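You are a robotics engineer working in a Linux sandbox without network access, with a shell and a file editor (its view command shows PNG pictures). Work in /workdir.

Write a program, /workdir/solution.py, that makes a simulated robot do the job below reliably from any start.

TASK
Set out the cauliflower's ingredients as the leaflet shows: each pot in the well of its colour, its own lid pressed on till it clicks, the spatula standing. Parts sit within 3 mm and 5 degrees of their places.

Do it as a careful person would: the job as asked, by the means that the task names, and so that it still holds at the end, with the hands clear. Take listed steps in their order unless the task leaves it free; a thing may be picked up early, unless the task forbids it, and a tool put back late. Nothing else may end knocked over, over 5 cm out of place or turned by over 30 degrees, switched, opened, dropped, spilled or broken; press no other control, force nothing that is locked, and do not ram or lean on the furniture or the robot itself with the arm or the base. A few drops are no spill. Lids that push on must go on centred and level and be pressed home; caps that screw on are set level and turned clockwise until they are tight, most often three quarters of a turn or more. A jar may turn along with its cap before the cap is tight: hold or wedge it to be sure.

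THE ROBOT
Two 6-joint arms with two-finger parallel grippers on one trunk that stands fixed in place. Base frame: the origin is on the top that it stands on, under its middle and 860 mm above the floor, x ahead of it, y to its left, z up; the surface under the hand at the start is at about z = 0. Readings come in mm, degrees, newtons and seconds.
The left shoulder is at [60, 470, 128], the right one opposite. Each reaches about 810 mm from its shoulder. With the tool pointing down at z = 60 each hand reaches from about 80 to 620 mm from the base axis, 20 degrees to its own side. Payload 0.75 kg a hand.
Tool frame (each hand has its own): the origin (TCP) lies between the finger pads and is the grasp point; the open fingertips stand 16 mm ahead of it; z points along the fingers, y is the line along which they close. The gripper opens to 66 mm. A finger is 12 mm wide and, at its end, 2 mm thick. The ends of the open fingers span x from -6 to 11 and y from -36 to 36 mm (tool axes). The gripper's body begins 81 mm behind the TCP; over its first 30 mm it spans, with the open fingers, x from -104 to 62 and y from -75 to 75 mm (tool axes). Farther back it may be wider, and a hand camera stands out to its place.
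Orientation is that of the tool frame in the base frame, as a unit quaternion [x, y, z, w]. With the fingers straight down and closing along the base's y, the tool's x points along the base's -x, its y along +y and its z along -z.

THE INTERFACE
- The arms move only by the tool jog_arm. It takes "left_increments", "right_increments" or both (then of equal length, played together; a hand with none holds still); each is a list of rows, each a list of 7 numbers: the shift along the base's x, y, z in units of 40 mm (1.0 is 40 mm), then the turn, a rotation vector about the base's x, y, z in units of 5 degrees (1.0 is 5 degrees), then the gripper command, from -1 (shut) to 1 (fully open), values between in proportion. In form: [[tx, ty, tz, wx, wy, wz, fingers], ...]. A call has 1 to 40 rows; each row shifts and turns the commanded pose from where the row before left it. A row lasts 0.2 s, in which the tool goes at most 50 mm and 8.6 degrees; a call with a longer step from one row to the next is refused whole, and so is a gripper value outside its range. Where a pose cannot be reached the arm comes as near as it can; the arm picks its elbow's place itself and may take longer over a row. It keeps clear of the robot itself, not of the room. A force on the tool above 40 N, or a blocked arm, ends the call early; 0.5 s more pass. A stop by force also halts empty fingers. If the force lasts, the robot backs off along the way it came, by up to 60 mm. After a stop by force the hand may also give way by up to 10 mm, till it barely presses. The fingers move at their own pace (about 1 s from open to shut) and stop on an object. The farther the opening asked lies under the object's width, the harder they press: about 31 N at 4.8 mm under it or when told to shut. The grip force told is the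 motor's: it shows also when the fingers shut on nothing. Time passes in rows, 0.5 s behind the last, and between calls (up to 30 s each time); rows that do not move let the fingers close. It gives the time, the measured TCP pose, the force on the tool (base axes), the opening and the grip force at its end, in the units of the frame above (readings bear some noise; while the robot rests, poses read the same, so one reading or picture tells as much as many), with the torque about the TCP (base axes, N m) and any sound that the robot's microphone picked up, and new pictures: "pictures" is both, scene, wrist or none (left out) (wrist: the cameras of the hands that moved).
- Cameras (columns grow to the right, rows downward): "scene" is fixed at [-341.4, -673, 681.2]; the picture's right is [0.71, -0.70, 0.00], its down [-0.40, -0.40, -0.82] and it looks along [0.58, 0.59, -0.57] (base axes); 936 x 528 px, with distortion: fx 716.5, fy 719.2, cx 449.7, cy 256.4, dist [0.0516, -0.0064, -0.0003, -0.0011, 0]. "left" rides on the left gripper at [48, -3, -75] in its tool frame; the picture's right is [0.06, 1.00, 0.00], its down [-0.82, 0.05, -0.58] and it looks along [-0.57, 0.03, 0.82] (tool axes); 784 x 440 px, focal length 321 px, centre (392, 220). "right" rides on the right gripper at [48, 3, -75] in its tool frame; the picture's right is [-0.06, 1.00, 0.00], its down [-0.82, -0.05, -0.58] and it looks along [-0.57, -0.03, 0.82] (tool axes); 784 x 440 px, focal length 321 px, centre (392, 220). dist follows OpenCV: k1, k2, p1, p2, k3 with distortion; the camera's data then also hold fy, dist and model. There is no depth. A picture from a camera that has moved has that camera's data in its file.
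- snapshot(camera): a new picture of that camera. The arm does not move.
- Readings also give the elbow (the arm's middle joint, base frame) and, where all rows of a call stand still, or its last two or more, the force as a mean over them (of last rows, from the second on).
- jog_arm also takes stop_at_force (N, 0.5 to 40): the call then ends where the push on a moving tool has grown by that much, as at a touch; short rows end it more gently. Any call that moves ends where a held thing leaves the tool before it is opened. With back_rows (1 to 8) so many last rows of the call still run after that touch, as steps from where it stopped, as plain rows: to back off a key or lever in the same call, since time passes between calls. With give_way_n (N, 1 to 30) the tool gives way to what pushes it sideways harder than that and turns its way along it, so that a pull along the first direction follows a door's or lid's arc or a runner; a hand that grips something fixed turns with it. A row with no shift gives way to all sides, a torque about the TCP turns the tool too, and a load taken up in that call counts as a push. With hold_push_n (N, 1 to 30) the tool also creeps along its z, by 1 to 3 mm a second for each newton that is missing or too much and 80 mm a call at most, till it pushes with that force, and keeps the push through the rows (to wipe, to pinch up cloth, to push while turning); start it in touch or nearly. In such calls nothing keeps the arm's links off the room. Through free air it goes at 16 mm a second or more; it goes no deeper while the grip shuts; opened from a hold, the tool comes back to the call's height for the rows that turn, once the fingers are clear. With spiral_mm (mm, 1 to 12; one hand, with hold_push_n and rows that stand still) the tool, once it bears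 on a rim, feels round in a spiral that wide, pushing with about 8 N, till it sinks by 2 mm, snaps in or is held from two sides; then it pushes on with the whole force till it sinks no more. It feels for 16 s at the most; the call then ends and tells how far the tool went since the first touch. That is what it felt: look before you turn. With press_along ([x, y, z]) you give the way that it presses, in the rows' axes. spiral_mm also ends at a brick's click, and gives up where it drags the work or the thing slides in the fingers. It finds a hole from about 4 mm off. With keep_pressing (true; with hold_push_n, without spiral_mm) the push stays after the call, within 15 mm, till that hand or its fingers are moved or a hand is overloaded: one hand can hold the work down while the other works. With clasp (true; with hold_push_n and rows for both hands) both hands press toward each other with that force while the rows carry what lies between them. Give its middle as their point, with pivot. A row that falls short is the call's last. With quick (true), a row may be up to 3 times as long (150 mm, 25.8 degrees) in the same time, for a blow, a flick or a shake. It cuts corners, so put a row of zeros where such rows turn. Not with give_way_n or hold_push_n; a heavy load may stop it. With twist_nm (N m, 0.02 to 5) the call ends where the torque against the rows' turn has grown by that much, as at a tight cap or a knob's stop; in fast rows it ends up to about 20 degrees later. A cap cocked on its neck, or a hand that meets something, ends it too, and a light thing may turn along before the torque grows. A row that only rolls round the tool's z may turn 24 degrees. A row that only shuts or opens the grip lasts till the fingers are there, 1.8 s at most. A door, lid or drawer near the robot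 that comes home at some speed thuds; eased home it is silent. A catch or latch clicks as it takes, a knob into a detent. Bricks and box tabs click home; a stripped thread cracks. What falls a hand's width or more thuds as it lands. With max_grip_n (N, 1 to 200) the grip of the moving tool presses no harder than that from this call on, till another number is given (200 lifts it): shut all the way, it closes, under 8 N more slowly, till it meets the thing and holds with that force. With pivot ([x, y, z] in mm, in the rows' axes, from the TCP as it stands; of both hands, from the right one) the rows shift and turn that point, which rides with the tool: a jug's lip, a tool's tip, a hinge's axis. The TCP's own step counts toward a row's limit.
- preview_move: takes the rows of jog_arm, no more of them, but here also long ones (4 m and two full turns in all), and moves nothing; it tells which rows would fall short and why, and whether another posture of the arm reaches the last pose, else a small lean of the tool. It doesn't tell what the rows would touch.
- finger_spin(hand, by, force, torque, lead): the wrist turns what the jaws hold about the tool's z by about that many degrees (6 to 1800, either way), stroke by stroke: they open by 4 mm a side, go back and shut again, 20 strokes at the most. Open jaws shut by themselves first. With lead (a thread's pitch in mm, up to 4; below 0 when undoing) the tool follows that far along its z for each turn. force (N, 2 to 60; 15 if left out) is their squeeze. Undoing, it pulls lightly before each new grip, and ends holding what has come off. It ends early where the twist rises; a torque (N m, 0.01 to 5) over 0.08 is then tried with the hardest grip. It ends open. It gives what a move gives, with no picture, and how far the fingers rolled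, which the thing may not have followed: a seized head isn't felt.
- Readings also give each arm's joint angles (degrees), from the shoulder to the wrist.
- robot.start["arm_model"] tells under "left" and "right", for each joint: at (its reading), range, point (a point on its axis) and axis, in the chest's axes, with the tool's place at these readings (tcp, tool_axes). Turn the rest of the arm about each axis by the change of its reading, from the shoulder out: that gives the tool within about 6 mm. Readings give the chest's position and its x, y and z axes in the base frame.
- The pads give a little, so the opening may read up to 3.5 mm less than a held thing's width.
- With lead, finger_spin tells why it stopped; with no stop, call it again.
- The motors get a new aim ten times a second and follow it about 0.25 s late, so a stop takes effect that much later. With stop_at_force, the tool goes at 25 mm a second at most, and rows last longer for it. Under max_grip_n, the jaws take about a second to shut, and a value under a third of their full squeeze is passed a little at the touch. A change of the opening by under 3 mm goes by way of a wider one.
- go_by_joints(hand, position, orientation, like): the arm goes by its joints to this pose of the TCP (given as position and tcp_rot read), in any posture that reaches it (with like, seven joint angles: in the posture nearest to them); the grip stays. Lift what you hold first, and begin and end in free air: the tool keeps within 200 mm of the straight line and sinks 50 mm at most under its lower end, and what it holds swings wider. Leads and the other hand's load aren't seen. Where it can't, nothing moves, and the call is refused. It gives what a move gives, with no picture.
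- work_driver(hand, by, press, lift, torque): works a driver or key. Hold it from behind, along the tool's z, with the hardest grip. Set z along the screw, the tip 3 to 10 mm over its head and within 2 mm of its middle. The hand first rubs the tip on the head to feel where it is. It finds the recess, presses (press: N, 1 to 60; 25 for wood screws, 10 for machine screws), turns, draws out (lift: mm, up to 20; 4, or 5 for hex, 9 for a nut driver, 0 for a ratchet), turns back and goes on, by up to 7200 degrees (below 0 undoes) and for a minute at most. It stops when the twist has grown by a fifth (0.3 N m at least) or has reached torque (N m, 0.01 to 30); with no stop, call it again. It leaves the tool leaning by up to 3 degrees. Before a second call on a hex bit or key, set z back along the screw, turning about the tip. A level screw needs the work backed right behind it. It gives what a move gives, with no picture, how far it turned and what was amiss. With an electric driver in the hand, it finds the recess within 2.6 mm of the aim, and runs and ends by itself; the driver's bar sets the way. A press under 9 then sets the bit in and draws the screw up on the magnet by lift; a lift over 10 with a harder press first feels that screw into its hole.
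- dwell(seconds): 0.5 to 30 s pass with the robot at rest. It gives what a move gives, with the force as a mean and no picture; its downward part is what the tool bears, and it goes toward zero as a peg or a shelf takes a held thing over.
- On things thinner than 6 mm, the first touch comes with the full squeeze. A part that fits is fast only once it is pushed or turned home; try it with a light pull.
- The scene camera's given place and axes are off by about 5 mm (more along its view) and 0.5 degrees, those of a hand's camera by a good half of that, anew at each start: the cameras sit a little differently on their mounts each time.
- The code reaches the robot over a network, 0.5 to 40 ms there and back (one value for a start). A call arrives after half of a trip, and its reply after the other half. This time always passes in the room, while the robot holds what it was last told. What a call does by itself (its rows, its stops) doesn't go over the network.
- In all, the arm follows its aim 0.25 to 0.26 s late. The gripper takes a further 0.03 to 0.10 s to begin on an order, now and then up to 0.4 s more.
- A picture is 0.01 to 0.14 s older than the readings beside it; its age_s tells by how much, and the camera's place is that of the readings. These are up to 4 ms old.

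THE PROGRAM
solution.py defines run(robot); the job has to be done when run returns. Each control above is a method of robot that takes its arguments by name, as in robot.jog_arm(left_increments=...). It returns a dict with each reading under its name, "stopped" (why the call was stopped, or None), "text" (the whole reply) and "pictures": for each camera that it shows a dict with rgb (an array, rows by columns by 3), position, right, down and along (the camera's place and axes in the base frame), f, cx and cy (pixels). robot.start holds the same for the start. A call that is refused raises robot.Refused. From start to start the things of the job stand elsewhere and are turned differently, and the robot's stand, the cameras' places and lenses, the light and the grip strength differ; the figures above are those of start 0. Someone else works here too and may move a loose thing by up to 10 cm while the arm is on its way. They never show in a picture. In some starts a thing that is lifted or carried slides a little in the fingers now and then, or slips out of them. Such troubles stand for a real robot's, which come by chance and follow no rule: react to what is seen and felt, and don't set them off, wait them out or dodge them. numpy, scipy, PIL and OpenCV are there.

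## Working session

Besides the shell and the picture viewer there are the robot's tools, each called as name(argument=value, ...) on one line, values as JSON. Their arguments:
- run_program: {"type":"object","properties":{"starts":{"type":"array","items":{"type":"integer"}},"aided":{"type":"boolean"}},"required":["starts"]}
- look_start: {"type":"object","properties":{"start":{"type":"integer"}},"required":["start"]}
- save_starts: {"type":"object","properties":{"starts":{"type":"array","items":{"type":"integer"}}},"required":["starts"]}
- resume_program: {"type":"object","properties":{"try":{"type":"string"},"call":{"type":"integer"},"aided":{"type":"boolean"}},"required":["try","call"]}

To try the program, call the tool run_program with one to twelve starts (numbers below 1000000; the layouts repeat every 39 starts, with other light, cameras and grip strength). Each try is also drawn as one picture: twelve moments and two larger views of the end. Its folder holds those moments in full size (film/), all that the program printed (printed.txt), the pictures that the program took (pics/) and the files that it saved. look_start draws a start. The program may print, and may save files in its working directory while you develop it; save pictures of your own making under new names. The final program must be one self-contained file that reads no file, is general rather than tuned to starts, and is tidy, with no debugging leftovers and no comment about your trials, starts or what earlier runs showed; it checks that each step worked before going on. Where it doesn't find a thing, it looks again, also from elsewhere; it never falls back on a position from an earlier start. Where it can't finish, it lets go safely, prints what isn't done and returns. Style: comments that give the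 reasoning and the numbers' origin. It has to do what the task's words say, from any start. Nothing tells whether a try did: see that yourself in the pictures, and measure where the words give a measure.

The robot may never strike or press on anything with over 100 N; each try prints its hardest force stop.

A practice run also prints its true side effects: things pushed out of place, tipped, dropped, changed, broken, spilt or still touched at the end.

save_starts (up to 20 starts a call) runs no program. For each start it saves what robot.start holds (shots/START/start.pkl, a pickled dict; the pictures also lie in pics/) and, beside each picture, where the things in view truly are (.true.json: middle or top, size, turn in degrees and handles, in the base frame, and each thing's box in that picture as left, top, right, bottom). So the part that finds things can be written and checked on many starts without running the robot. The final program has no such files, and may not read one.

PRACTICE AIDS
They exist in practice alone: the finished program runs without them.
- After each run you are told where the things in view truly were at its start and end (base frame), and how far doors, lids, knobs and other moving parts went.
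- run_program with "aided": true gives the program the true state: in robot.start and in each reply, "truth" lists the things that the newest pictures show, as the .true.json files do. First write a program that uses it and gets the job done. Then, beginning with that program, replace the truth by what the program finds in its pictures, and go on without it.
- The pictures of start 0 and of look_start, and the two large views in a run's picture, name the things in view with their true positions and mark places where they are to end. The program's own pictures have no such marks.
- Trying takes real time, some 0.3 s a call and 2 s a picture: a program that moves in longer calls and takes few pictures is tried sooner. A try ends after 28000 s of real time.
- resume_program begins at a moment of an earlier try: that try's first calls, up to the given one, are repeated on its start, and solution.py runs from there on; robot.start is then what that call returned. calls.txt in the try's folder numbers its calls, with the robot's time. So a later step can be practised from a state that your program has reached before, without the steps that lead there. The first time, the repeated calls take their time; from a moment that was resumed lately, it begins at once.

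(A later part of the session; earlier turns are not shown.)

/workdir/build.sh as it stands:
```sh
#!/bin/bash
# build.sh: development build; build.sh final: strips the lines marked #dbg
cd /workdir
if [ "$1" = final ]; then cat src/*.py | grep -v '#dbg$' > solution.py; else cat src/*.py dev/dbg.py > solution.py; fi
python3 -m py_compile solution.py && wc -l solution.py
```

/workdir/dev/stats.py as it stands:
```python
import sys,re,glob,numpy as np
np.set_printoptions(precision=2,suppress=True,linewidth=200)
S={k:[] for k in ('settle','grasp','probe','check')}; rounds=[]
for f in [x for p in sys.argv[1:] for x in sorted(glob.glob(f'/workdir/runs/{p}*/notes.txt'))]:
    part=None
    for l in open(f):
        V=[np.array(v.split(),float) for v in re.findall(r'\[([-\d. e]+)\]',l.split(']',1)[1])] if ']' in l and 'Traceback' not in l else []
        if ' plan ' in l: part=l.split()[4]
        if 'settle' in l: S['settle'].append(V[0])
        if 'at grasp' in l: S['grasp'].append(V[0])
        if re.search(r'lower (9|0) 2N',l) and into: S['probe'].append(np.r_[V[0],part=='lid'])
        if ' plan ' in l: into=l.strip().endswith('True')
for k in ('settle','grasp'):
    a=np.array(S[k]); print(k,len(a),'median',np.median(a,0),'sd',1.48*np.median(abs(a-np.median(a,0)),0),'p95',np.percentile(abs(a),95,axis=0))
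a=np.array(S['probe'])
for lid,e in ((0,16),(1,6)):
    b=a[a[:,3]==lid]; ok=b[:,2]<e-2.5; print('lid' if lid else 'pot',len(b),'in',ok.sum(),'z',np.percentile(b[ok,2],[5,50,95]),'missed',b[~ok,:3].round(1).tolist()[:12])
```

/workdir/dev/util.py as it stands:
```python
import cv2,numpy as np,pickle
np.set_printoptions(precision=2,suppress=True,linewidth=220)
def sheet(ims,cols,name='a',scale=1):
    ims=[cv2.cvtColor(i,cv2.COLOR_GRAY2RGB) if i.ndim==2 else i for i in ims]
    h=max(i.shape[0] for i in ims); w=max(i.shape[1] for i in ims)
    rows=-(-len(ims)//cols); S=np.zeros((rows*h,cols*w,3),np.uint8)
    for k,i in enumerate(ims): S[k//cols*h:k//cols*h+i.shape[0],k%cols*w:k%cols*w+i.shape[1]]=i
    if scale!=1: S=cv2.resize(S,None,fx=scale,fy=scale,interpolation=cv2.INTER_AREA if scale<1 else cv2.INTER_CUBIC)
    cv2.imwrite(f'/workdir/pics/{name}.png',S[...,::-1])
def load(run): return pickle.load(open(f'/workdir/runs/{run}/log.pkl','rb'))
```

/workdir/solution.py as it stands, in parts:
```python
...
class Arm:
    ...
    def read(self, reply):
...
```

```bash
cd /workdir && sed -n 301,600p src/60_job.py
```

```text
        view = self.look(arm)
        flat = pose.axis[2] > 0.9999 and part.kind != "spatula"
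        pose = part.fit(part.sightings[-2:] + [view], pose, np.array([3, 3, 0.4 if flat else 3]),
                        1e-3 if flat else 0.06, 3)
        if flat:
            pose = part.fit([view], pose, np.array([2, 2, 0.1]), 1e-3, 1)
        note("hover", part.name, part.merit([view], pose), pose.p - part.pose.p, pose.axis)  #dbg
        if part.merit([view], pose) < 0.33 + 0.15 * ramp(length(pose.p - part.pose.p), 1.5, 4):
            part.lose()
            self.register([view], [part.colour])
            raise Trouble(f"the {part.name} is no longer where it was")
        part.pose, hand = pose, grip.hand(pose)
        aimed = hand.p
        self.settle(arm, hand + 19 * back, 1.8, way=back)
        for again in (False, True):
            arm.follow(arm.line(arm.pose, hand, 7), free=False)
            miss = arm.pose.p - aimed
            note("at grasp", about_z(-arm.bearing(hand.p)) @ miss, arm.pose.step_to(hand)[3:] / DEG)  #dbg
            if length(miss) > 5:
                raise Trouble(f"the fingers did not get down round the {part.name}")
            if length(miss) < 2 or again:
                break
            hand = hand + -0.7 * miss
            arm.follow(arm.line(arm.pose, hand + 12 * back, 7), rest=0)
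        part.handled, part.sightings = True, []
        arm.set_fingers(0.0)
        note("gripped", arm.width, arm.reply[arm.side + "_gripper_force"], arm.pose.step_to(hand)[:3])  #dbg
        if not -5 < arm.width - grip.width < 2:     # the pads give by up to 3.5 mm
            raise Trouble(f"the fingers did not close on the {part.name}")
        held = arm.pose.inverse() @ pose
        held.p[1] -= (arm.pose.inverse() @ aimed)[1]    # the fingers centre it and turn it square
        grip.held = Pose(held.p, turn_onto(held.axis, held.axis * [1, 0, 1]) @ held.R)
        self.grip = grip

    def measure_hold(self, end):
        """Looks how the part sits in the fingers, and whether it can still be set down so."""
        grip, arm, part = self.grip, self.grip.arm, self.grip.part
        if arm.width < grip.width - 6:
            raise Trouble(f"the {part.name} has slipped out")
        view = self.look(arm)
        view.pose = view.mount
        merit, held = part.fit_held(view, grip.held)
        note("hold", merit, held.p, "moved", held.p - grip.held.p, angle(held.axis, grip.held.axis) / DEG, grip.arm.width)  #dbg
        if merit > 0.35:
            grip.held = held
        hand = grip.hand(end)
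        if arm.ease(hand) < -3 * DEG or self.room().clearance(arm, hand, hand_points(grip.opening)) < -3:
            raise Trouble(f"the {part.name} has slid too far in the fingers")

    # ---- putting in place

    def lower(self, grip, goal, above, push):
        """Lowers the part to a height above its goal and pushes; gives the height reached."""
        arm, hand = grip.arm, grip.hand(goal + above * EZ)
        path = arm.line(arm.pose, hand, 4) if arm.pose.p[2] - hand.p[2] > 3 else []
        arm.follow(path + [hand], free=False, push=np.r_[np.zeros(len(path)), push])
        now = arm.pose @ grip.held
        note("  lower %g %gN" % (above, push), now @ (-grip.part.height * EZ) - goal @ (-grip.part.height * EZ), now.axis[:2] / DEG, np.array(arm.reply[arm.side + "_force"]))  #dbg
        return now.p[2] - goal.p[2]

    def lift(self, arm, height, picture=False):
        arm.relax()
        arm.follow(arm.line(arm.pose, arm.pose + height * EZ, 6), rest=2, picture=picture)

    def fit_in(self, end):
        """Lowers the held part into its well, or a lid into its pot, pushes it home and lets go."""
        grip, arm, part = self.grip, self.grip.arm, self.grip.part
        self.travel(arm, grip.hand(end + (part.entry + 16) * EZ))
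        self.listen()
        pot = self.pots[part.colour] if part.height == LID_HEIGHT else None
        # If the aim that was measured fails twice, the places round it are tried.
        for offset in [np.zeros(3)] * 2 + list(1.5 * spokes(EZ, 4)):
            self.measure_hold(end)
            goal = Pose(part.home.p + offset, end.R)
            if pot:     # it has some play in its well
                goal = goal + np.clip(pot.pose.p - pot.home.p, -WELL_PLAY, WELL_PLAY) * [1, 1, 0]
            self.settle(arm, grip.hand(goal + (part.entry + 4) * EZ), 0.9, grip.held @ (-part.height * EZ))
            # A light probe first: on the rim the part stays at its entry depth.
            height = self.lower(grip, goal, max(part.entry - 7, 0), 2)
            if height < part.entry - 2.5:
                for push in (6, 10) if pot else (3, 8):     # much more slides it in the fingers
                    if height > -4 and not (self.listen(part) if pot else height < 0.8):
                        height = self.lower(grip, goal, 0, push)
                if pot and height < -4:
                    pot.lose()
                    raise Trouble(f"the {pot.name} is not under its lid")
                if height < 4:      # a lid that is in is never lifted again: its pot may come along
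                    return self.release(goal, 6)
            self.lift(arm, part.entry + 14 - height, picture=True)
        raise Trouble(f"the {part.name} does not go in")

    def put_down(self, end):
        """Sets the held part down on a free spot."""
        grip, arm = self.grip, self.grip.arm
        self.travel(arm, grip.hand(end + 20 * EZ))
        self.measure_hold(end)
        self.settle(arm, grip.hand(end + 5 * EZ), 2.0)
        self.lower(grip, end, 0, 2)
        self.release(end, 8)

    def release(self, pose, room):
        """Takes the load off, opens each finger by some millimetres and backs away."""
        arm, part = self.grip.arm, self.grip.part
        arm.relax()
        part.pose, opening, self.grip = pose, min(self.grip.width + 2 * room, FULL_OPENING), None
        arm.set_fingers(opening)
        arm.follow(arm.line(arm.pose, arm.pose + 32 * retreat(arm.pose), 10), rest=2, picture=True)

    def press(self, lid):
        """Presses a lid that lies in its pot home with the shut fingertips, harder and harder."""
        touches = Planner(self.arms, self.room(lid), lid).picks(lid.home, Planner.FITTING, Touch)
        if not touches:
            raise Trouble(f"no way to press the {lid.name}")
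        _, touch, goal = touches[0]
        touch.arm.opening = touch.opening
        self.travel(touch.arm, touch.hand(goal + 25 * EZ))
        self.look(touch.arm)
        self.settle(touch.arm, touch.hand(goal + 8 * EZ), 1.5)
        self.listen(lid)
        for push in (6, 12, 18, 24):    # with the joints' friction that reads just short of a stop
            height = self.lower(touch, goal, 0, push)
            if self.sounds or height < -4:
                break
        else:       # a lid that is right down and stays silent under all that had snapped before
            lid.snapped = height < 1
        self.lift(touch.arm, 30)

    # ---- checking

    def shown_in_place(self, part, views):
        """Whether the views show the part in its place, well within the task's 3 mm and 5 degrees."""
        near = part.kind != "spatula"       # the fingers may still be round it
        pose = part.fit(views, part.pose, 1.5, 0.04, 2.5, held=near)
        merit, (distance, turn) = part.merit(views, pose, held=near), part.miss(pose)
        note("check", part.name, len(views), merit, distance, turn / DEG, pose.p - part.home.p, pose.axis[:2] / DEG)  #dbg
        if merit < (0.55 if part.kind == "lid" else 0.4):
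            return False
        part.pose = pose
        return distance < 2.3 and turn < 3.5 * DEG

    def verify(self, part, views=()):
        """Looks from up to three more sides until the part is seen to be in its place.

        One view can't tell how the tall spatula leans along its line of sight, so that takes two.
        """
        views, tall = list(views), part.kind == "spatula"
        for swing in (None, 70 * DEG, 0, -70 * DEG) if views else (0, 70 * DEG, -70 * DEG):
            if swing is not None:
                views.append(self.look_at(part.home @ (-part.patch[1] * EZ), swing, 215))
            if len(views) > tall and self.shown_in_place(part, views[-1 - tall:]):
                return True
        return False

    def finish(self, part, views=()):
        """Decides whether the part is in its place; a lid that lies there is first pressed home."""
        def close():
            distance, turn = part.miss(part.pose)
            return distance < 4.5 and turn < 8 * DEG

        part.placed = close() and self.verify(part, views)
        if part.kind == "lid":
            if not (self.listen(part) and part.placed) and close():
                part.placed = False
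                self.press(part)
                part.placed = self.verify(part) and self.listen(part)
            if not part.placed:
                self.join(part)
        return part.placed

    def join(self, lid):
        """From now on treats a lid that has snapped on and its pot as one."""
        pot = self.pots[lid.colour]
        if self.listen(lid) and pot in self.parts:
            lid.take_in(pot)
            self.parts.remove(pot)

    def inspect(self):
        """Looks once more at all that has been placed; what is not right counts as loose again."""
        self.listen()
        for part in self.parts:
            if part.placed and not (part.kind == "pot" and self.lids[part.colour].placed):
                part.placed = self.verify(part)

    # ---- the whole

    def carry(self, part):
        """One carry: to the part's place if the hand can do that, else a stage on the way."""
        self.locate(part)
        if part.handled and self.finish(part):
            return
        if part.height == LID_HEIGHT and part.tried and part.miss(part.pose)[0] > 60:
            pot = self.pots[part.colour]    # the last try may have upset it
            pot.placed = self.verify(pot)
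            if not pot.placed:
                return
        grip, start, end, into_well = Planner(self.arms, self.room(part), part).plan()
        note("plan", part.name, grip.arm.side, grip.pitch / DEG, grip.hand(start).p, grip.hand(start).axis, grip.hand(end).p, grip.hand(end).axis, into_well)  #dbg
        part.tried += [grip.hand(start), grip.hand(end)]
        self.pick(grip, start)
        if into_well:
            self.fit_in(end)
            self.finish(part, [self.look(grip.arm)])
        else:
            self.put_down(end)
            del part.tried[-2:]

    def let_go(self, at_once):
        """Sets down what is still held, and gets the open hand clear."""
        arm, grip = self.working, self.grip
        arm.relax()
        if grip and arm.width > grip.width / 2:
            part, pose = grip.part, arm.pose @ grip.held
            offset = pose.p - part.home.p
            seated = length(offset[:2]) < 4 and -4 < offset[2] < part.entry - 2.5
            if not (at_once or seated or abs(part.gaps(pose).min()) < 2):
                self.lift(arm, 25)
                arm.anchor()
                if part.kind == "lid":
                    self.join(part)
                planner = Planner([arm], self.room(), part)
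                for spot in planner.standing(arm.pose.p):
                    end = grip.best_turn(planner.room, spot)[1]
                    if end:
                        return self.put_down(end)
            self.release(pose, 6)
        else:
            if grip:
                grip.part.pose, self.grip = grip.part.resting((arm.pose @ grip.held).p, EZ), None
                grip.part.lose()
            arm.set_fingers(max(arm.opening, min(arm.width + 12, FULL_OPENING)))
            if arm.pose.p[2] < 150:
                arm.follow(arm.line(arm.pose, arm.pose + 40 * retreat(arm.pose), 10), free=False)
        arm.anchor()

    def attempt(self, step, *arguments):
        """Does a step; if that fails, says why and frees the hand. Gives whether it worked."""
        try:
            step(*arguments)
            return True
        except Trouble as trouble:
            print("Trouble:", trouble)
            note("TROUBLE", trouble)  #dbg
        for at_once in (False, False, True) if self.working else ():
            try:
                self.let_go(at_once)
                break
            except Trouble as trouble:
                print("Trouble in letting go:", trouble)
                note("TROUBLE2", trouble)  #dbg
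        return False

    def insist(self, step, *arguments):
        return any(self.attempt(step, *arguments) for _ in range(3))

    def prepare(self):
        """Calibrates both arms and finds the parts. Gives whether the work can begin."""
        if not all(self.insist(self.rise, arm) for arm in self.arms):
            return False
        views = []
        for arm in self.arms:
            if not self.insist(self.calibrate, arm):
                return False
            self.attempt(self.survey, arm, views)
        self.register(views, WELLS)
        return True

    def next_part(self):
        """The first part in the leaflet's order that is still loose and worth another attempt."""
        return next((p for p in self.parts if not p.placed and p.attempts < 12
                     and (p.kind != "lid" or self.pots[p.colour].placed)), None)

    def assemble(self):
        for _ in range(4):
            while part := self.next_part():
                part.attempts += 1
                self.attempt(self.carry, part)
            if self.attempt(self.inspect) and not self.next_part():
                break
```

```bash
cd /workdir && ./build.sh && python3 -c "import ast;ast.parse(open('solution.py').read())" && (python3 -m pyflakes solution.py 2>/dev/null | head; true)
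```

```text
2016 solution.py
```

run_program(starts=[0,1,3,5,9,12], aided=true)

```text
start 0: the program ran to its end; ended at 814 s after 306 calls; force stops 0; side effects: none; picture: runs/016_start0/film.png
truly, at the start (base frame, mm): orange parmesan pot middle [326.0, 204.0, 32.0], turned 95.0 degrees; yellow butter pot middle [419.0, 200.0, 26.0], turned 125.0 degrees; teal oil pot middle [117.0, 351.0, 20.0], turned 101.0 degrees; purple garlic pot middle [378.0, 352.0, 32.0], turned 17.0 degrees; blue salt pot middle [248.0, 223.0, 32.0], turned 101.0 degrees; red pepper pot middle [189.0, 326.0, 32.0], turned -166.0 degrees; green herbs pot middle [105.0, 207.0, 17.0], turned 87.0 degrees; pink mini spatula middle [355.0, -370.0, 75.0], turned -90.0 degrees; orange parmesan lid middle [256.0, -210.0, 20.0], turned 162.0 degrees; yellow butter lid middle [114.0, -197.0, 8.0], turned -152.0 degrees; teal oil lid middle [206.0, -285.0, 20.0], turned 178.0 degrees; purple garlic lid middle [423.0, -147.0, 8.0], turned 124.0 degrees; blue salt lid middle [353.0, -297.0, 20.0], turned 73.0 degrees; red pepper lid middle [101.0, -311.0, 8.0], turned -86.0 degrees; green herbs lid middle [148.0, -88.0, 20.0], turned -177.0 degrees; small mixing bowl middle [375.0, -535.0, 39.0], turned -90.0 degrees
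truly, at the end (base frame, mm): orange parmesan pot middle [319.0, 112.0, 52.0], turned 77.0 degrees; yellow butter pot middle [317.0, 32.0, 52.0], turned 65.0 degrees; teal oil pot middle [318.0, -44.0, 52.0], turned 108.0 degrees; purple garlic pot middle [319.0, -116.0, 52.0], turned -43.0 degrees; blue salt pot middle [230.0, 74.0, 52.0], turned 86.0 degrees; red pepper pot middle [230.0, -5.0, 52.0], turned 163.0 degrees; green herbs pot middle [231.0, -75.0, 52.0], turned -108.0 degrees; pink mini spatula middle [226.0, -133.0, 95.0], turned -90.0 degrees; orange parmesan lid middle [319.0, 112.0, 74.0], turned -161.0 degrees; yellow butter lid middle [317.0, 32.0, 74.0], turned -114.0 degrees; teal oil lid middle [318.0, -44.0, 74.0], turned -167.0 degrees; purple garlic lid middle [319.0, -116.0, 74.0], turned -176.0 degrees; blue salt lid middle [230.0, 74.0, 74.0], turned -167.0 degrees; red pepper lid middle [230.0, -5.0, 74.0], turned -79.0 degrees; green herbs lid middle [231.0, -75.0, 74.0], turned -116.0 degrees; steel pot middle [385.0, 635.0, 139.0], turned -90.0 degrees
truly, parts that move: hot plate dial turns from 0 (shut) to -240 (open) degrees: -0 at the start, -0 to -0 on the way, -0 at the end
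Trouble: the green pot is no longer where it was
Trouble: no way to take the green pot from where it is
All parts are in their places.

start 1: the program ran to its end; ended at 809 s after 328 calls; force stops 0; side effects: none; picture: runs/016_start1/film.png
truly, at the start (base frame, mm): orange parmesan pot middle [419.0, 431.0, 32.0], turned 30.0 degrees; yellow butter pot middle [494.0, 258.0, 22.0], turned 86.0 degrees; teal oil pot middle [291.0, 457.0, 32.0], turned 7.0 degrees; purple garlic pot middle [151.0, 343.0, 20.0], turned -55.0 degrees; blue salt pot middle [223.0, 410.0, 32.0], turned 119.0 degrees; red pepper pot middle [270.0, 338.0, 32.0], turned 109.0 degrees; green herbs pot middle [491.0, 116.0, 17.0], turned 93.0 degrees; pink mini spatula middle [405.0, -320.0, 75.0], turned -90.0 degrees; orange parmesan lid middle [235.0, -162.0, 20.0], turned -90.0 degrees; yellow butter lid middle [160.0, -195.0, 8.0], turned -3.0 degrees; teal oil lid middle [202.0, -323.0, 20.0], turned 134.0 degrees; purple garlic lid middle [191.0, -74.0, 20.0], turned -111.0 degrees; blue salt lid middle [475.0, -158.0, 8.0], turned 81.0 degrees; red pepper lid middle [300.0, -327.0, 20.0], turned 65.0 degrees; green herbs lid middle [262.0, -239.0, 20.0], turned -56.0 degrees; walnut prep block middle [320.0, 50.0, 30.0], turned -90.0 degrees
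truly, at the end (base frame, mm): orange parmesan pot middle [369.0, 162.0, 52.0], turned 60.0 degrees; yellow butter pot middle [369.0, 81.0, 52.0], turned -123.0 degrees; teal oil pot middle [368.0, 7.0, 52.0], turned -51.0 degrees; purple garlic pot middle [368.0, -65.0, 52.0], turned 155.0 degrees; blue salt pot middle [281.0, 126.0, 52.0], turned 83.0 degrees; red pepper pot middle [280.0, 45.0, 52.0], turned 71.0 degrees; green herbs pot middle [280.0, -24.0, 52.0], turned -94.0 degrees; pink mini spatula middle [275.0, -83.0, 95.0], turned -90.0 degrees; orange parmesan lid middle [369.0, 162.0, 74.0], turned -66.0 degrees; yellow butter lid middle [369.0, 81.0, 74.0], turned 34.0 degrees; teal oil lid middle [368.0, 7.0, 74.0], turned 149.0 degrees; purple garlic lid middle [368.0, -65.0, 74.0], turned -73.0 degrees; blue salt lid middle [281.0, 126.0, 74.0], turned 156.0 degrees; red pepper lid middle [280.0, 45.0, 74.0], turned 80.0 degrees; green herbs lid middle [280.0, -24.0, 74.0], turned -41.0 degrees; small mixing bowl middle [425.0, -485.0, 39.0], turned -90.0 degrees
truly, parts that move: hot plate dial turns from 0 (shut) to -240 (open) degrees: -0 at the start, -0 to -0 on the way, -0 at the end
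Trouble: the orange pot is no longer where it was
All parts are in their places.

start 3: the program ran to its end; ended at 838 s after 326 calls; force stops 0; side effects: none; picture: runs/016_start3/film.png
truly, at the start (base frame, mm): orange parmesan pot middle [138.0, 247.0, 20.0], turned 125.0 degrees; yellow butter pot middle [313.0, 420.0, 32.0], turned -47.0 degrees; purple garlic pot middle [406.0, 406.0, 32.0], turned -108.0 degrees; blue salt pot middle [199.0, 394.0, 32.0], turned 79.0 degrees; red pepper pot middle [498.0, 194.0, 17.0], turned 91.0 degrees; green herbs pot middle [370.0, 272.0, 32.0], turned -18.0 degrees; pink mini spatula middle [405.0, -320.0, 75.0], turned -90.0 degrees; orange parmesan lid middle [164.0, -192.0, 11.0], turned 166.0 degrees; yellow butter lid middle [462.0, -312.0, 15.0], turned 118.0 degrees; teal oil lid middle [151.0, -293.0, 8.0], turned -8.0 degrees; purple garlic lid middle [289.0, -213.0, 20.0], turned -155.0 degrees; blue salt lid middle [433.0, -214.0, 20.0], turned 61.0 degrees; red pepper lid middle [448.0, -60.0, 20.0], turned -147.0 degrees; green herbs lid middle [258.0, -316.0, 20.0], turned 119.0 degrees; walnut prep block middle [320.0, 50.0, 30.0], turned -90.0 degrees; ingredient board middle [320.0, 50.0, 17.0], turned -90.0 degrees
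truly, at the end (base frame, mm): orange parmesan pot middle [367.0, 162.0, 52.0], turned 148.0 degrees; yellow butter pot middle [367.0, 82.0, 52.0], turned -96.0 degrees; teal oil pot middle [368.0, 7.0, 52.0], turned -121.0 degrees; purple garlic pot middle [369.0, -67.0, 52.0], turned -167.0 degrees; blue salt pot middle [280.0, 126.0, 52.0], turned 41.0 degrees; red pepper pot middle [280.0, 47.0, 52.0], turned -25.0 degrees; green herbs pot middle [280.0, -24.0, 52.0], turned -55.0 degrees; pink mini spatula middle [275.0, -82.0, 95.0], turned -90.0 degrees; orange parmesan lid middle [367.0, 162.0, 74.0], turned -131.0 degrees; yellow butter lid middle [367.0, 82.0, 74.0], turned -156.0 degrees; teal oil lid middle [368.0, 7.0, 75.0], turned -16.0 degrees; purple garlic lid middle [369.0, -67.0, 74.0], turned -140.0 degrees; blue salt lid middle [280.0, 126.0, 74.0], turned 135.0 degrees; red pepper lid middle [280.0, 47.0, 74.0], turned -109.0 degrees; green herbs lid middle [280.0, -24.0, 74.0], turned 135.0 degrees; small mixing bowl middle [425.0, -485.0, 39.0], turned -90.0 degrees
All parts are in their places.

start 5: the program ran to its end; ended at 630 s after 274 calls; force stops 0; side effects: none; picture: runs/016_start5/film.png
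truly, at the start (base frame, mm): orange parmesan pot middle [211.0, 333.0, 32.0], turned -165.0 degrees; yellow butter pot middle [426.0, 235.0, 32.0], turned 103.0 degrees; teal oil pot middle [469.0, 320.0, 26.0], turned 142.0 degrees; purple garlic pot middle [280.0, 290.0, 32.0], turned 115.0 degrees; blue salt pot middle [139.0, 147.0, 20.0], turned -80.0 degrees; red pepper pot middle [332.0, 220.0, 32.0], turned 161.0 degrees; green herbs pot middle [156.0, 247.0, 20.0], turned -112.0 degrees; pink mini spatula middle [405.0, -420.0, 75.0], turned -90.0 degrees; orange parmesan lid middle [145.0, -314.0, 8.0], turned -78.0 degrees; yellow butter lid middle [365.0, -288.0, 20.0], turned 171.0 degrees; teal oil lid middle [345.0, -396.0, 20.0], turned -56.0 degrees; purple garlic lid middle [493.0, -427.0, 8.0], turned -27.0 degrees; blue salt lid middle [149.0, -197.0, 8.0], turned 2.0 degrees; red pepper lid middle [298.0, -315.0, 20.0], turned 69.0 degrees; green herbs lid middle [257.0, -416.0, 20.0], turned -26.0 degrees; walnut prep block middle [320.0, -50.0, 30.0], turned -90.0 degrees
truly, at the end (base frame, mm): orange parmesan pot middle [368.0, 61.0, 52.0], turned -151.0 degrees; yellow butter pot middle [368.0, -19.0, 52.0], turned 65.0 degrees; teal oil pot middle [368.0, -94.0, 52.0], turned 61.0 degrees; purple garlic pot middle [369.0, -165.0, 52.0], turned 71.0 degrees; blue salt pot middle [281.0, 25.0, 52.0], turned -71.0 degrees; red pepper pot middle [280.0, -54.0, 52.0], turned 146.0 degrees; green herbs pot middle [280.0, -125.0, 52.0], turned -111.0 degrees; pink mini spatula middle [275.0, -182.0, 95.0], turned -90.0 degrees; orange parmesan lid middle [368.0, 61.0, 74.0], turned 49.0 degrees; yellow butter lid middle [368.0, -19.0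, 74.0], turned -154.0 degrees; teal oil lid middle [368.0, -94.0, 74.0], turned -11.0 degrees; purple garlic lid middle [369.0, -165.0, 74.0], turned -10.0 degrees; blue salt lid middle [281.0, 25.0, 74.0], turned 5.0 degrees; red pepper lid middle [280.0, -54.0, 74.0], turned 106.0 degrees; green herbs lid middle [280.0, -125.0, 74.0], turned 12.0 degrees; steel pot middle [435.0, 585.0, 139.0], turned -90.0 degrees
truly, parts that move: hot plate dial turns from 0 (shut) to -240 (open) degrees: -0 at the start, -0 to -0 on the way, -0 at the end
Trouble: the orange pot is no longer where it was
Trouble: the green pot is no longer where it was
All parts are in their places.

start 9: the program ran to its end; ended at 816 s after 336 calls; force stops 0; side effects: none; picture: runs/016_start9/film.png
truly, at the start (base frame, mm): orange parmesan pot middle [466.0, 282.0, 27.0], turned 104.0 degrees; yellow butter pot middle [292.0, 268.0, 32.0], turned -139.0 degrees; teal oil pot middle [221.0, 200.0, 32.0], turned 106.0 degrees; purple garlic pot middle [419.0, 348.0, 32.0], turned -4.0 degrees; blue salt pot middle [465.0, 70.0, 27.0], turned 78.0 degrees; red pepper pot middle [471.0, 192.0, 24.0], turned -87.0 degrees; green herbs pot middle [143.0, 214.0, 20.0], turned 51.0 degrees; pink mini spatula middle [405.0, -370.0, 75.0], turned -90.0 degrees; orange parmesan lid middle [458.0, -93.0, 17.0], turned -1.0 degrees; yellow butter lid middle [488.0, -336.0, 8.0], turned 57.0 degrees; teal oil lid middle [196.0, -391.0, 20.0], turned -115.0 degrees; purple garlic lid middle [155.0, -198.0, 8.0], turned 170.0 degrees; blue salt lid middle [461.0, -228.0, 15.0], turned 19.0 degrees; red pepper lid middle [315.0, -329.0, 20.0], turned -109.0 degrees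; green herbs lid middle [464.0, -409.0, 11.0], turned 32.0 degrees; walnut prep block middle [320.0, 0.0, 30.0], turned -90.0 degrees
truly, at the end (base frame, mm): orange parmesan pot middle [368.0, 113.0, 52.0], turned 58.0 degrees; yellow butter pot middle [368.0, 32.0, 52.0], turned -154.0 degrees; teal oil pot middle [369.0, -44.0, 52.0], turned 113.0 degrees; purple garlic pot middle [368.0, -116.0, 52.0], turned -50.0 degrees; blue salt pot middle [281.0, 75.0, 52.0], turned 63.0 degrees; red pepper pot middle [280.0, -4.0, 52.0], turned -168.0 degrees; green herbs pot middle [280.0, -74.0, 52.0], turned 43.0 degrees; pink mini spatula middle [275.0, -132.0, 95.0], turned -91.0 degrees; orange parmesan lid middle [368.0, 113.0, 74.0], turned 157.0 degrees; yellow butter lid middle [368.0, 32.0, 74.0], turned 139.0 degrees; teal oil lid middle [369.0, -44.0, 74.0], turned -78.0 degrees; purple garlic lid middle [368.0, -116.0, 74.0], turned 147.0 degrees; blue salt lid middle [281.0, 75.0, 74.0], turned 69.0 degrees; red pepper lid middle [280.0, -4.0, 74.0], turned -72.0 degrees; green herbs lid middle [280.0, -74.0, 74.0], turned 68.0 degrees; steel pot middle [435.0, 635.0, 139.0], turned -90.0 degrees
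truly, parts that move: dial turns from 0 (shut) to 355 (open) degrees: 0 at the start, 0 to 0 on the way, 0 at the end
All parts are in their places.

start 12: the program ran to its end; ended at 724 s after 297 calls; force stops 0; side effects: none; picture: runs/016_start12/film.png
truly, at the start (base frame, mm): orange parmesan pot middle [383.0, 230.0, 32.0], turned -23.0 degrees; yellow butter pot middle [472.0, 282.0, 25.0], turned 76.0 degrees; teal oil pot middle [347.0, 305.0, 32.0], turned 2.0 degrees; purple garlic pot middle [418.0, 354.0, 32.0], turned -175.0 degrees; blue salt pot middle [413.0, 152.0, 32.0], turned -23.0 degrees; red pepper pot middle [204.0, 174.0, 32.0], turned 13.0 degrees; green herbs pot middle [473.0, -4.0, 20.0], turned 70.0 degrees; pink mini spatula middle [405.0, -420.0, 75.0], turned -90.0 degrees; orange parmesan lid middle [232.0, -422.0, 20.0], turned -41.0 degrees; yellow butter lid middle [370.0, -262.0, 20.0], turned -132.0 degrees; teal oil lid middle [461.0, -428.0, 15.0], turned 86.0 degrees; purple garlic lid middle [446.0, -328.0, 20.0], turned -135.0 degrees; blue salt lid middle [140.0, -345.0, 8.0], turned 130.0 degrees; red pepper lid middle [152.0, -215.0, 8.0], turned -106.0 degrees; green herbs lid middle [462.0, -234.0, 13.0], turned -34.0 degrees; walnut prep block middle [320.0, -50.0, 30.0], turned -90.0 degrees
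truly, at the end (base frame, mm): orange parmesan pot middle [368.0, 62.0, 52.0], turned -23.0 degrees; yellow butter pot middle [369.0, -17.0, 52.0], turned 15.0 degrees; teal oil pot middle [368.0, -94.0, 52.0], turned -58.0 degrees; purple garlic pot middle [368.0, -167.0, 52.0], turned 75.0 degrees; blue salt pot middle [280.0, 24.0, 52.0], turned -38.0 degrees; red pepper pot middle [280.0, -53.0, 52.0], turned 20.0 degrees; green herbs pot middle [280.0, -126.0, 52.0], turned 85.0 degrees; pink mini spatula middle [275.0, -182.0, 95.0], turned -90.0 degrees; orange parmesan lid middle [368.0, 62.0, 74.0], turned 132.0 degrees; yellow butter lid middle [369.0, -17.0, 74.0], turned -117.0 degrees; teal oil lid middle [368.0, -94.0, 74.0], turned 130.0 degrees; purple garlic lid middle [368.0, -167.0, 74.0], turned -112.0 degrees; blue salt lid middle [280.0, 24.0, 74.0], turned -163.0 degrees; red pepper lid middle [280.0, -53.0, 74.0], turned -113.0 degrees; green herbs lid middle [280.0, -126.0, 74.0], turned 50.0 degrees; steel pot middle [435.0, 585.0, 139.0], turned -90.0 degrees
truly, parts that move: hot plate dial turns from 0 (shut) to -240 (open) degrees: -0 at the start, -0 to -0 on the way, -0 at the end; dial turns from 0 (shut) to 355 (open) degrees: 0 at the start, 0 to 0 on the way, 0 at the end
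Trouble: the purple pot is no longer where it was
All parts are in their places.
```

```bash
cd /workdir && rm -rf /tmp/src_016 && cp -r src /tmp/src_016 && for s in 0 1 3 5 9 12; do echo "== $s"; grep -E "TROUBLE|heard|BLOCK|end " runs/016_start$s/notes.txt | cut -c1-140 | sed -e "s/  >> //" | head -24; done
```

```text
== 0
[95 250s] TROUBLE the green pot is no longer where it was
[136 417s] TROUBLE no way to take the green pot from where it is
[195 557s] >> ['heard: snap']
[209 583s] >> ['heard: snap']
[210 584s] >> ['heard: pop']
[211 585s] >> ['heard: snap']
[221 610s] >> ['heard: snap']
[235 637s] >> ['heard: snap']
[248 666s] >> ['heard: snap']
[261 692s] >> ['heard: snap']
[273 723s] >> ['heard: snap']
[306 814s] end real 2229 cpu 86
== 1
[100 284s] TROUBLE the orange pot is no longer where it was
[206 527s] >> ['heard: snap']
[217 551s] >> ['heard: snap']
[230 580s] >> ['heard: snap']
[254 629s] >> ['heard: snap']
[268 659s] >> ['heard: snap']
[280 686s] >> ['heard: snap']
[295 718s] >> ['heard: snap']
[328 809s] end real 2013 cpu 46
== 3
[189 517s] >> ['heard: snap']
[206 549s] >> ['heard: snap']
[219 586s] >> ['heard: snap']
[246 652s] >> ['heard: snap']
[261 683s] >> ['heard: snap']
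[274 709s] >> ['heard: snap']
[291 743s] >> ['heard: snap']
[326 838s] end real 2105 cpu 79
== 5
[86 222s] TROUBLE the orange pot is no longer where it was
[105 257s] TROUBLE the green pot is no longer where it was
[161 372s] >> ['heard: snap']
[174 398s] >> ['heard: snap']
[186 423s] >> ['heard: snap']
[203 463s] >> ['heard: snap']
[218 495s] >> ['heard: snap']
[230 518s] >> ['heard: snap']
[243 544s] >> ['heard: snap']
[274 630s] end real 1752 cpu 34
== 9
[200 473s] >> ['heard: snap']
[214 504s] >> ['heard: snap']
[236 553s] >> ['heard: snap']
[265 629s] >> ['heard: snap']
[278 664s] >> ['heard: snap']
[291 690s] >> ['heard: snap']
[292 691s] >> ['heard: pop']
[293 692s] >> ['heard: snap']
[305 723s] >> ['heard: snap']
[336 816s] end real 2236 cpu 53
== 12
[30 105s] TROUBLE the purple pot is no longer where it was
[172 429s] >> ['heard: snap']
[187 464s] >> ['heard: snap']
[200 489s] >> ['heard: snap']
[216 531s] >> ['heard: snap']
[241 586s] >> ['heard: snap']
[254 611s] >> ['heard: snap']
[267 638s] >> ['heard: snap']
[297 724s] end real 1957 cpu 52
```

```bash
cd /workdir && grep -n -A22 "plan teal lid" runs/016_start3/notes.txt | cut -c1-170; python3 dev/stats.py 016 2>&1 | tail -20
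```

```text
166:[193 525s] plan teal lid right 8.00 [-168.08 -341.05 22.19] [ 0.05 0.13 -0.99] [ 48.97 -42.32 88.88] [ 0.07 0.12 -0.99] True
167-[194 528s] hover teal lid 0.85 [-0.37 0.42 0.11] [ 0. -0. 1.]
168-[195 529s] settle [-1.2 -0.91 -0.62]
169-[196 531s] at grasp [ 0.23 -0.82 -0.71] [-0.05 -0.08 -0.04]
170-[197 532s] gripped 43.20 32.30 [-0.78 0.68 1.2 ]
171-[198 538s] hold 0.82 [ 3.02 -0.12 4.4 ] moved [ 0.65 -0.13 -1. ] 0.29 43.20
172-[199 540s] settle [-0.9 1.13 -0.02]
173-[200 541s] settle [-2.26 1.7 1.19]
174-[201 543s] settle [-1.23 -0.74 -2.59]
175-[202 544s] lower 0 2N [0.07 0.2 1.2 ] [-0.03 -0.1 ] [-1.6 -2.3 4.1]
176-[203 546s] lower 0 6N [0.15 0.48 0.95] [-0.03 -0.1 ] [-0.6 -0.3 12.5]
177-[204 546s] lower 0 10N [-0.05 0.35 0.77] [-0.01 -0.07] [ 0.9 1. 17.4]
178-[206 549s] >> ['heard: snap']
179-[207 550s] check teal lid 1 0.80 1.77 1.00 [-0.51 0.95 1.43] [0.67 0.74]
180-[208 554s] locate yellow lid 0.75 4 [ 141.9 -360.88 13.46] [0.45 0.01 0.89]
181-[209 559s] locate yellow lid 0.82 4 [ 141.85 -360.85 13.48] [ 0.45 -0. 0.89]
182-[209 559s] plan yellow lid right 24.00 [ 147.55 -360.38 27.37] [-0.08 -0.16 -0.98] [47.36 30.89 88.97] [ 0.2 0.35 -0.91] True
183-[210 566s] hover yellow lid 0.79 [-0.14 -0.04 0.11] [ 0.46 -0. 0.89]
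184-[211 567s] settle [1.59 2.42 0.47]
185-[212 569s] settle [ 0.81 -0.79 -0.33]
186-[213 570s] at grasp [ 0.51 -0.18 0.39] [0.16 0.13 0.12]
187-[214 572s] gripped 42.90 32.90 [-0.14 0.1 -0.08]
188-[215 579s] hold 0.79 [ 1.86 -0.08 6.45] moved [ 0.03 -0.08 -0.52] 0.65 42.90
settle 376 median [ 0.05  0.12 -0.11] sd [1.03 1.15 1.03] p95 [2.11 2.62 2.88]
grasp 123 median [ 0.12 -0.04  0.05] sd [0.74 0.78 0.86] p95 [1.74 1.47 1.61]
pot 49 in 49 z [3.22 5.65 7.49] missed []
lid 42 in 42 z [-0.79  0.1   1.51] missed []
```

```bash
cd /workdir && n() { awk -v a=$2 -v b=$3 '{c=substr($1,2)+0} c>=a && c<=b' runs/$1/notes.txt | cut -c1-170; }; n 016_start0 88 152 | grep -v settle
```

```text
[88 228s] lower 9 2N [-0.2 1.28 5.3 ] [ 0.09 -0.47] [ 0.2 0. -0.2]
[89 229s] lower 0 3N [ 0.65 0.44 -0.29] [-0.11 -0.19] [ 0.2 0.9 11.2]
[92 233s] check orange pot 1 0.64 0.68 0.86 [ 0.86 0.23 -0.32] [0.86 0.07]
[93 236s] locate green pot 0.70 3 [-164.88 206.85 16.47] [-1. 0.05 0.02]
[94 241s] locate green pot 0.65 4 [-165.71 206.85 16.53] [ 1. -0.05 0. ]
[94 241s] plan green pot left -52.00 [-156.54 206.36 25.47] [-0.61 0.03 -0.79] [-193.42 68.26 29.18] [ 0.3 -0.73 -0.62] False
[95 250s] hover green pot 0.23 [0.09 0.02 0.57] [ 1. -0.05 0.01]
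[95 250s] found green pot 0.80 [-166.49 206.6 16.16] [-1. 0.05 0. ]
[95 250s] TROUBLE the green pot is no longer where it was
[100 260s] locate green pot 0.65 2 [-165.61 206.69 16.65] [-1. 0.05 -0. ]
[101 264s] locate green pot 0.60 3 [-164.9 206.76 17. ] [-1. 0.05 -0. ]
[101 264s] plan green pot left 52.00 [-178.79 207.47 22.24] [ 0.61 -0.03 -0.79] [-187.99 64.85 33.9 ] [-0.3 -0.73 -0.62] False
[102 273s] hover green pot 0.47 [ 0.35 -0.18 -1.23] [-1. 0.05 -0.01]
[105 277s] at grasp [ 0.13 -0.54 -0.73] [ 0.3 0.01 -0.06]
[106 279s] gripped 32.80 31.30 [ 0.32 -0.85 1.39]
[108 289s] hold 0.37 [-7.35 -0.44 1.96] moved [-0.47 -0.42 2.45] 1.86 32.80
[110 292s] lower 0 2N [ 0.75 0.14 -0.67] [0.26 0.05] [-0.6 1.1 5.8]
[114 300s] locate green pot 0.42 1 [-188.58 60.85 19.91] [-0. 0. 1.]
[115 302s] search green pot 0.43 [-44.66 -73.2 64.89] [-0.48 0.88 -0. ]
[116 307s] search green pot 0.52 [ 35.37 -41.57 63.15] [0.1 0.24 0.97]
[117 311s] search green pot 0.52 [ 35.37 -41.57 63.15] [0.1 0.24 0.97]
[118 318s] search green pot 0 None
[119 326s] search green pot 0.45 [ 42.46 -42.89 54.42] [0.17 0.18 0.97]
[120 332s] search green pot 0.52 [-118.95 -74.04 40.1 ] [0.1 0.59 0.8 ]
[121 337s] search green pot 0.52 [ 38.21 -28.11 67.21] [0.26 0.13 0.96]
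[123 346s] locate green pot 0.47 1 [ 50.54 -44.19 69.87] [ 0.03 -0.26 0.97]
[124 353s] locate green pot 0.43 1 [ 55.53 -43.14 76.45] [-0.86 -0.05 0.51]
[125 358s] locate green pot 0 1 None
[126 361s] search green pot 0.65 [-189.03 61.43 19.78] [ 0. -0. 1.]
[128 371s] locate green pot 0 1 None
[129 374s] search green pot 0.40 [-47.53 -73.8 64.95] [-0.39 0.92 -0. ]
[130 379s] search green pot 0.51 [ 31.24 -34.33 69.99] [0.06 0.13 0.99]
[131 384s] search green pot 0.51 [ 31.24 -34.33 69.99] [0.06 0.13 0.99]
[132 390s] search green pot 0 None
[133 398s] search green pot 0.47 [ 41.52 -46.4 53.42] [0.22 0.26 0.94]
[134 406s] search green pot 0.47 [ 41.52 -46.4 53.42] [0.22 0.26 0.94]
[135 410s] search green pot 0.57 [ 42.28 -22.94 70.91] [0.05 0.09 0.99]
[136 417s] locate green pot 0.52 1 [ 48.89 -53.7 54.24] [-0.09 0.55 0.83]
[136 417s] TROUBLE no way to take the green pot from where it is
[141 430s] locate green pot 0.40 1 [ 53.63 -36.9 73.73] [-0.53 -0.77 0.35]
[142 433s] search green pot 0.67 [-189.14 61.64 19.8 ] [ 0. -0. 1.]
[144 442s] locate green pot 0.64 2 [-188.6 61.34 20.28] [ 0. -0. 1.]
[144 442s] plan green pot right -8.00 [-185.72 64.23 37.79] [-0.1 -0.1 -0.99] [-37.96 -71.46 69.5 ] [-0.07 -0.12 -0.99] True
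[146 454s] hover green pot 0.65 [-0.08 -0.16 -0. ] [0. 0. 1.]
[148 458s] at grasp [ 1.88 -0.95 0.46] [-0.41 -0.01 0.13]
[150 460s] at grasp [ 0.45 -0.44 -0.98] [-0.16 -0.14 0.04]
[151 461s] gripped 32.80 30.50 [-0.89 -1.13 0.97]
[152 466s] hold 0.70 [ 5.02 -0.07 -3.12] moved [ 0.44 -0.08 0.06] 0.16 32.80
```

```bash
cd /workdir && cat dev/vw.py | head -50; python3 dev/vw.py 016_start0 95,114,128,116,136,144 2 0.9 raw
```

```text
import sys,pickle,glob,cv2,numpy as np
sys.path.insert(0,'/workdir/dev')
from util import *
exec(''.join(open(f).read() for f in sorted(glob.glob('/workdir/src/*.py'))).replace('#dbg',''))
def note(*a): pass
def keep_view(*a): pass
def keep_move(*a): pass
def views(run,name='views'):
    out=[]; f=open(f'/workdir/runs/{run}/{name}.pkl','rb')
    while True:
        try: out.append(pickle.load(f))
        except (EOFError,pickle.UnpicklingError): return out
def mk(d):
    rgb=cv2.imdecode(d['png'],1); f=d.get('f',(321.1,392,220))
    v=View(dict(rgb=rgb,f=f[0],cx=f[1],cy=f[2]),Pose(*d['pose']),d['balance']); v.mount=Pose(*d['mount']); v.raw=rgb
    v.hand=v.pose@v.mount.inverse(); v.block=Block(Pose(*d['block'])) if 'block' in d else Block(); v.call=d['call']
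    for side in (-1,1):
        for hull in FINGER_HULLS: v.cover(v.clear,v.hand@((hull+[0,d['width']/2,0])*[1,side,1]),4)
    return v
def part(name,block=None):
    c,k=name.split(); block=block or Block(); return Spatula(block) if k=='spatula' else Round(block,k,c)
def dots(v,pts,im,col,s=1):
    for q in v.project(pts):
        if abs(q).max()<5000: cv2.circle(im,tuple(np.round((q+.5)*s-.5).astype(int).tolist()),1,col,-1)
def draw(v,p,pose,im,col=(255,255,255),s=1):
    if p.kind=='spatula': return dots(v,pose@p.shape,im,col,s)
    for r,z in ((p.radius,0),(p.radius,-p.side)): dots(v,pose@(spokes(EZ,40)*r+z*EZ),im,col,s)
def rings(v,im,s=1):
    for c in WELLS: dots(v,v.block.ring(c,count=32),im,(0,0,0),s)
def show(run,calls,cols=2,scale=1,crop=None,overlay=True):
    ims=[]
    for d in views(run):
        if d['call'] in calls:
            v=mk(d); im=v.raw.copy()
            if overlay:
                rings(v,im)
                for n,(p,R,pl) in d['parts'].items():
                    if not(d['held'] and d['held'][0]==n): draw(v,part(n),Pose(p,R),im,(255,0,255))
                if d['held']: draw(v,part(d['held'][0]),v.hand@Pose(*d['held'][1:]),im)
            if crop: im=im[crop[1]:crop[3],crop[0]:crop[2]].copy()
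            cv2.putText(im,str(d['call']),(4,16),0,.55,(255,255,0),2); ims.append(im)
    sheet(ims,cols,'a',scale)
if __name__=='__main__':
    a=sys.argv; show(a[1],[int(x) for x in a[2].split(',')],int(a[3]) if len(a)>3 else 2,float(a[4]) if len(a)>4 else 1,overlay='raw' not in a)
```

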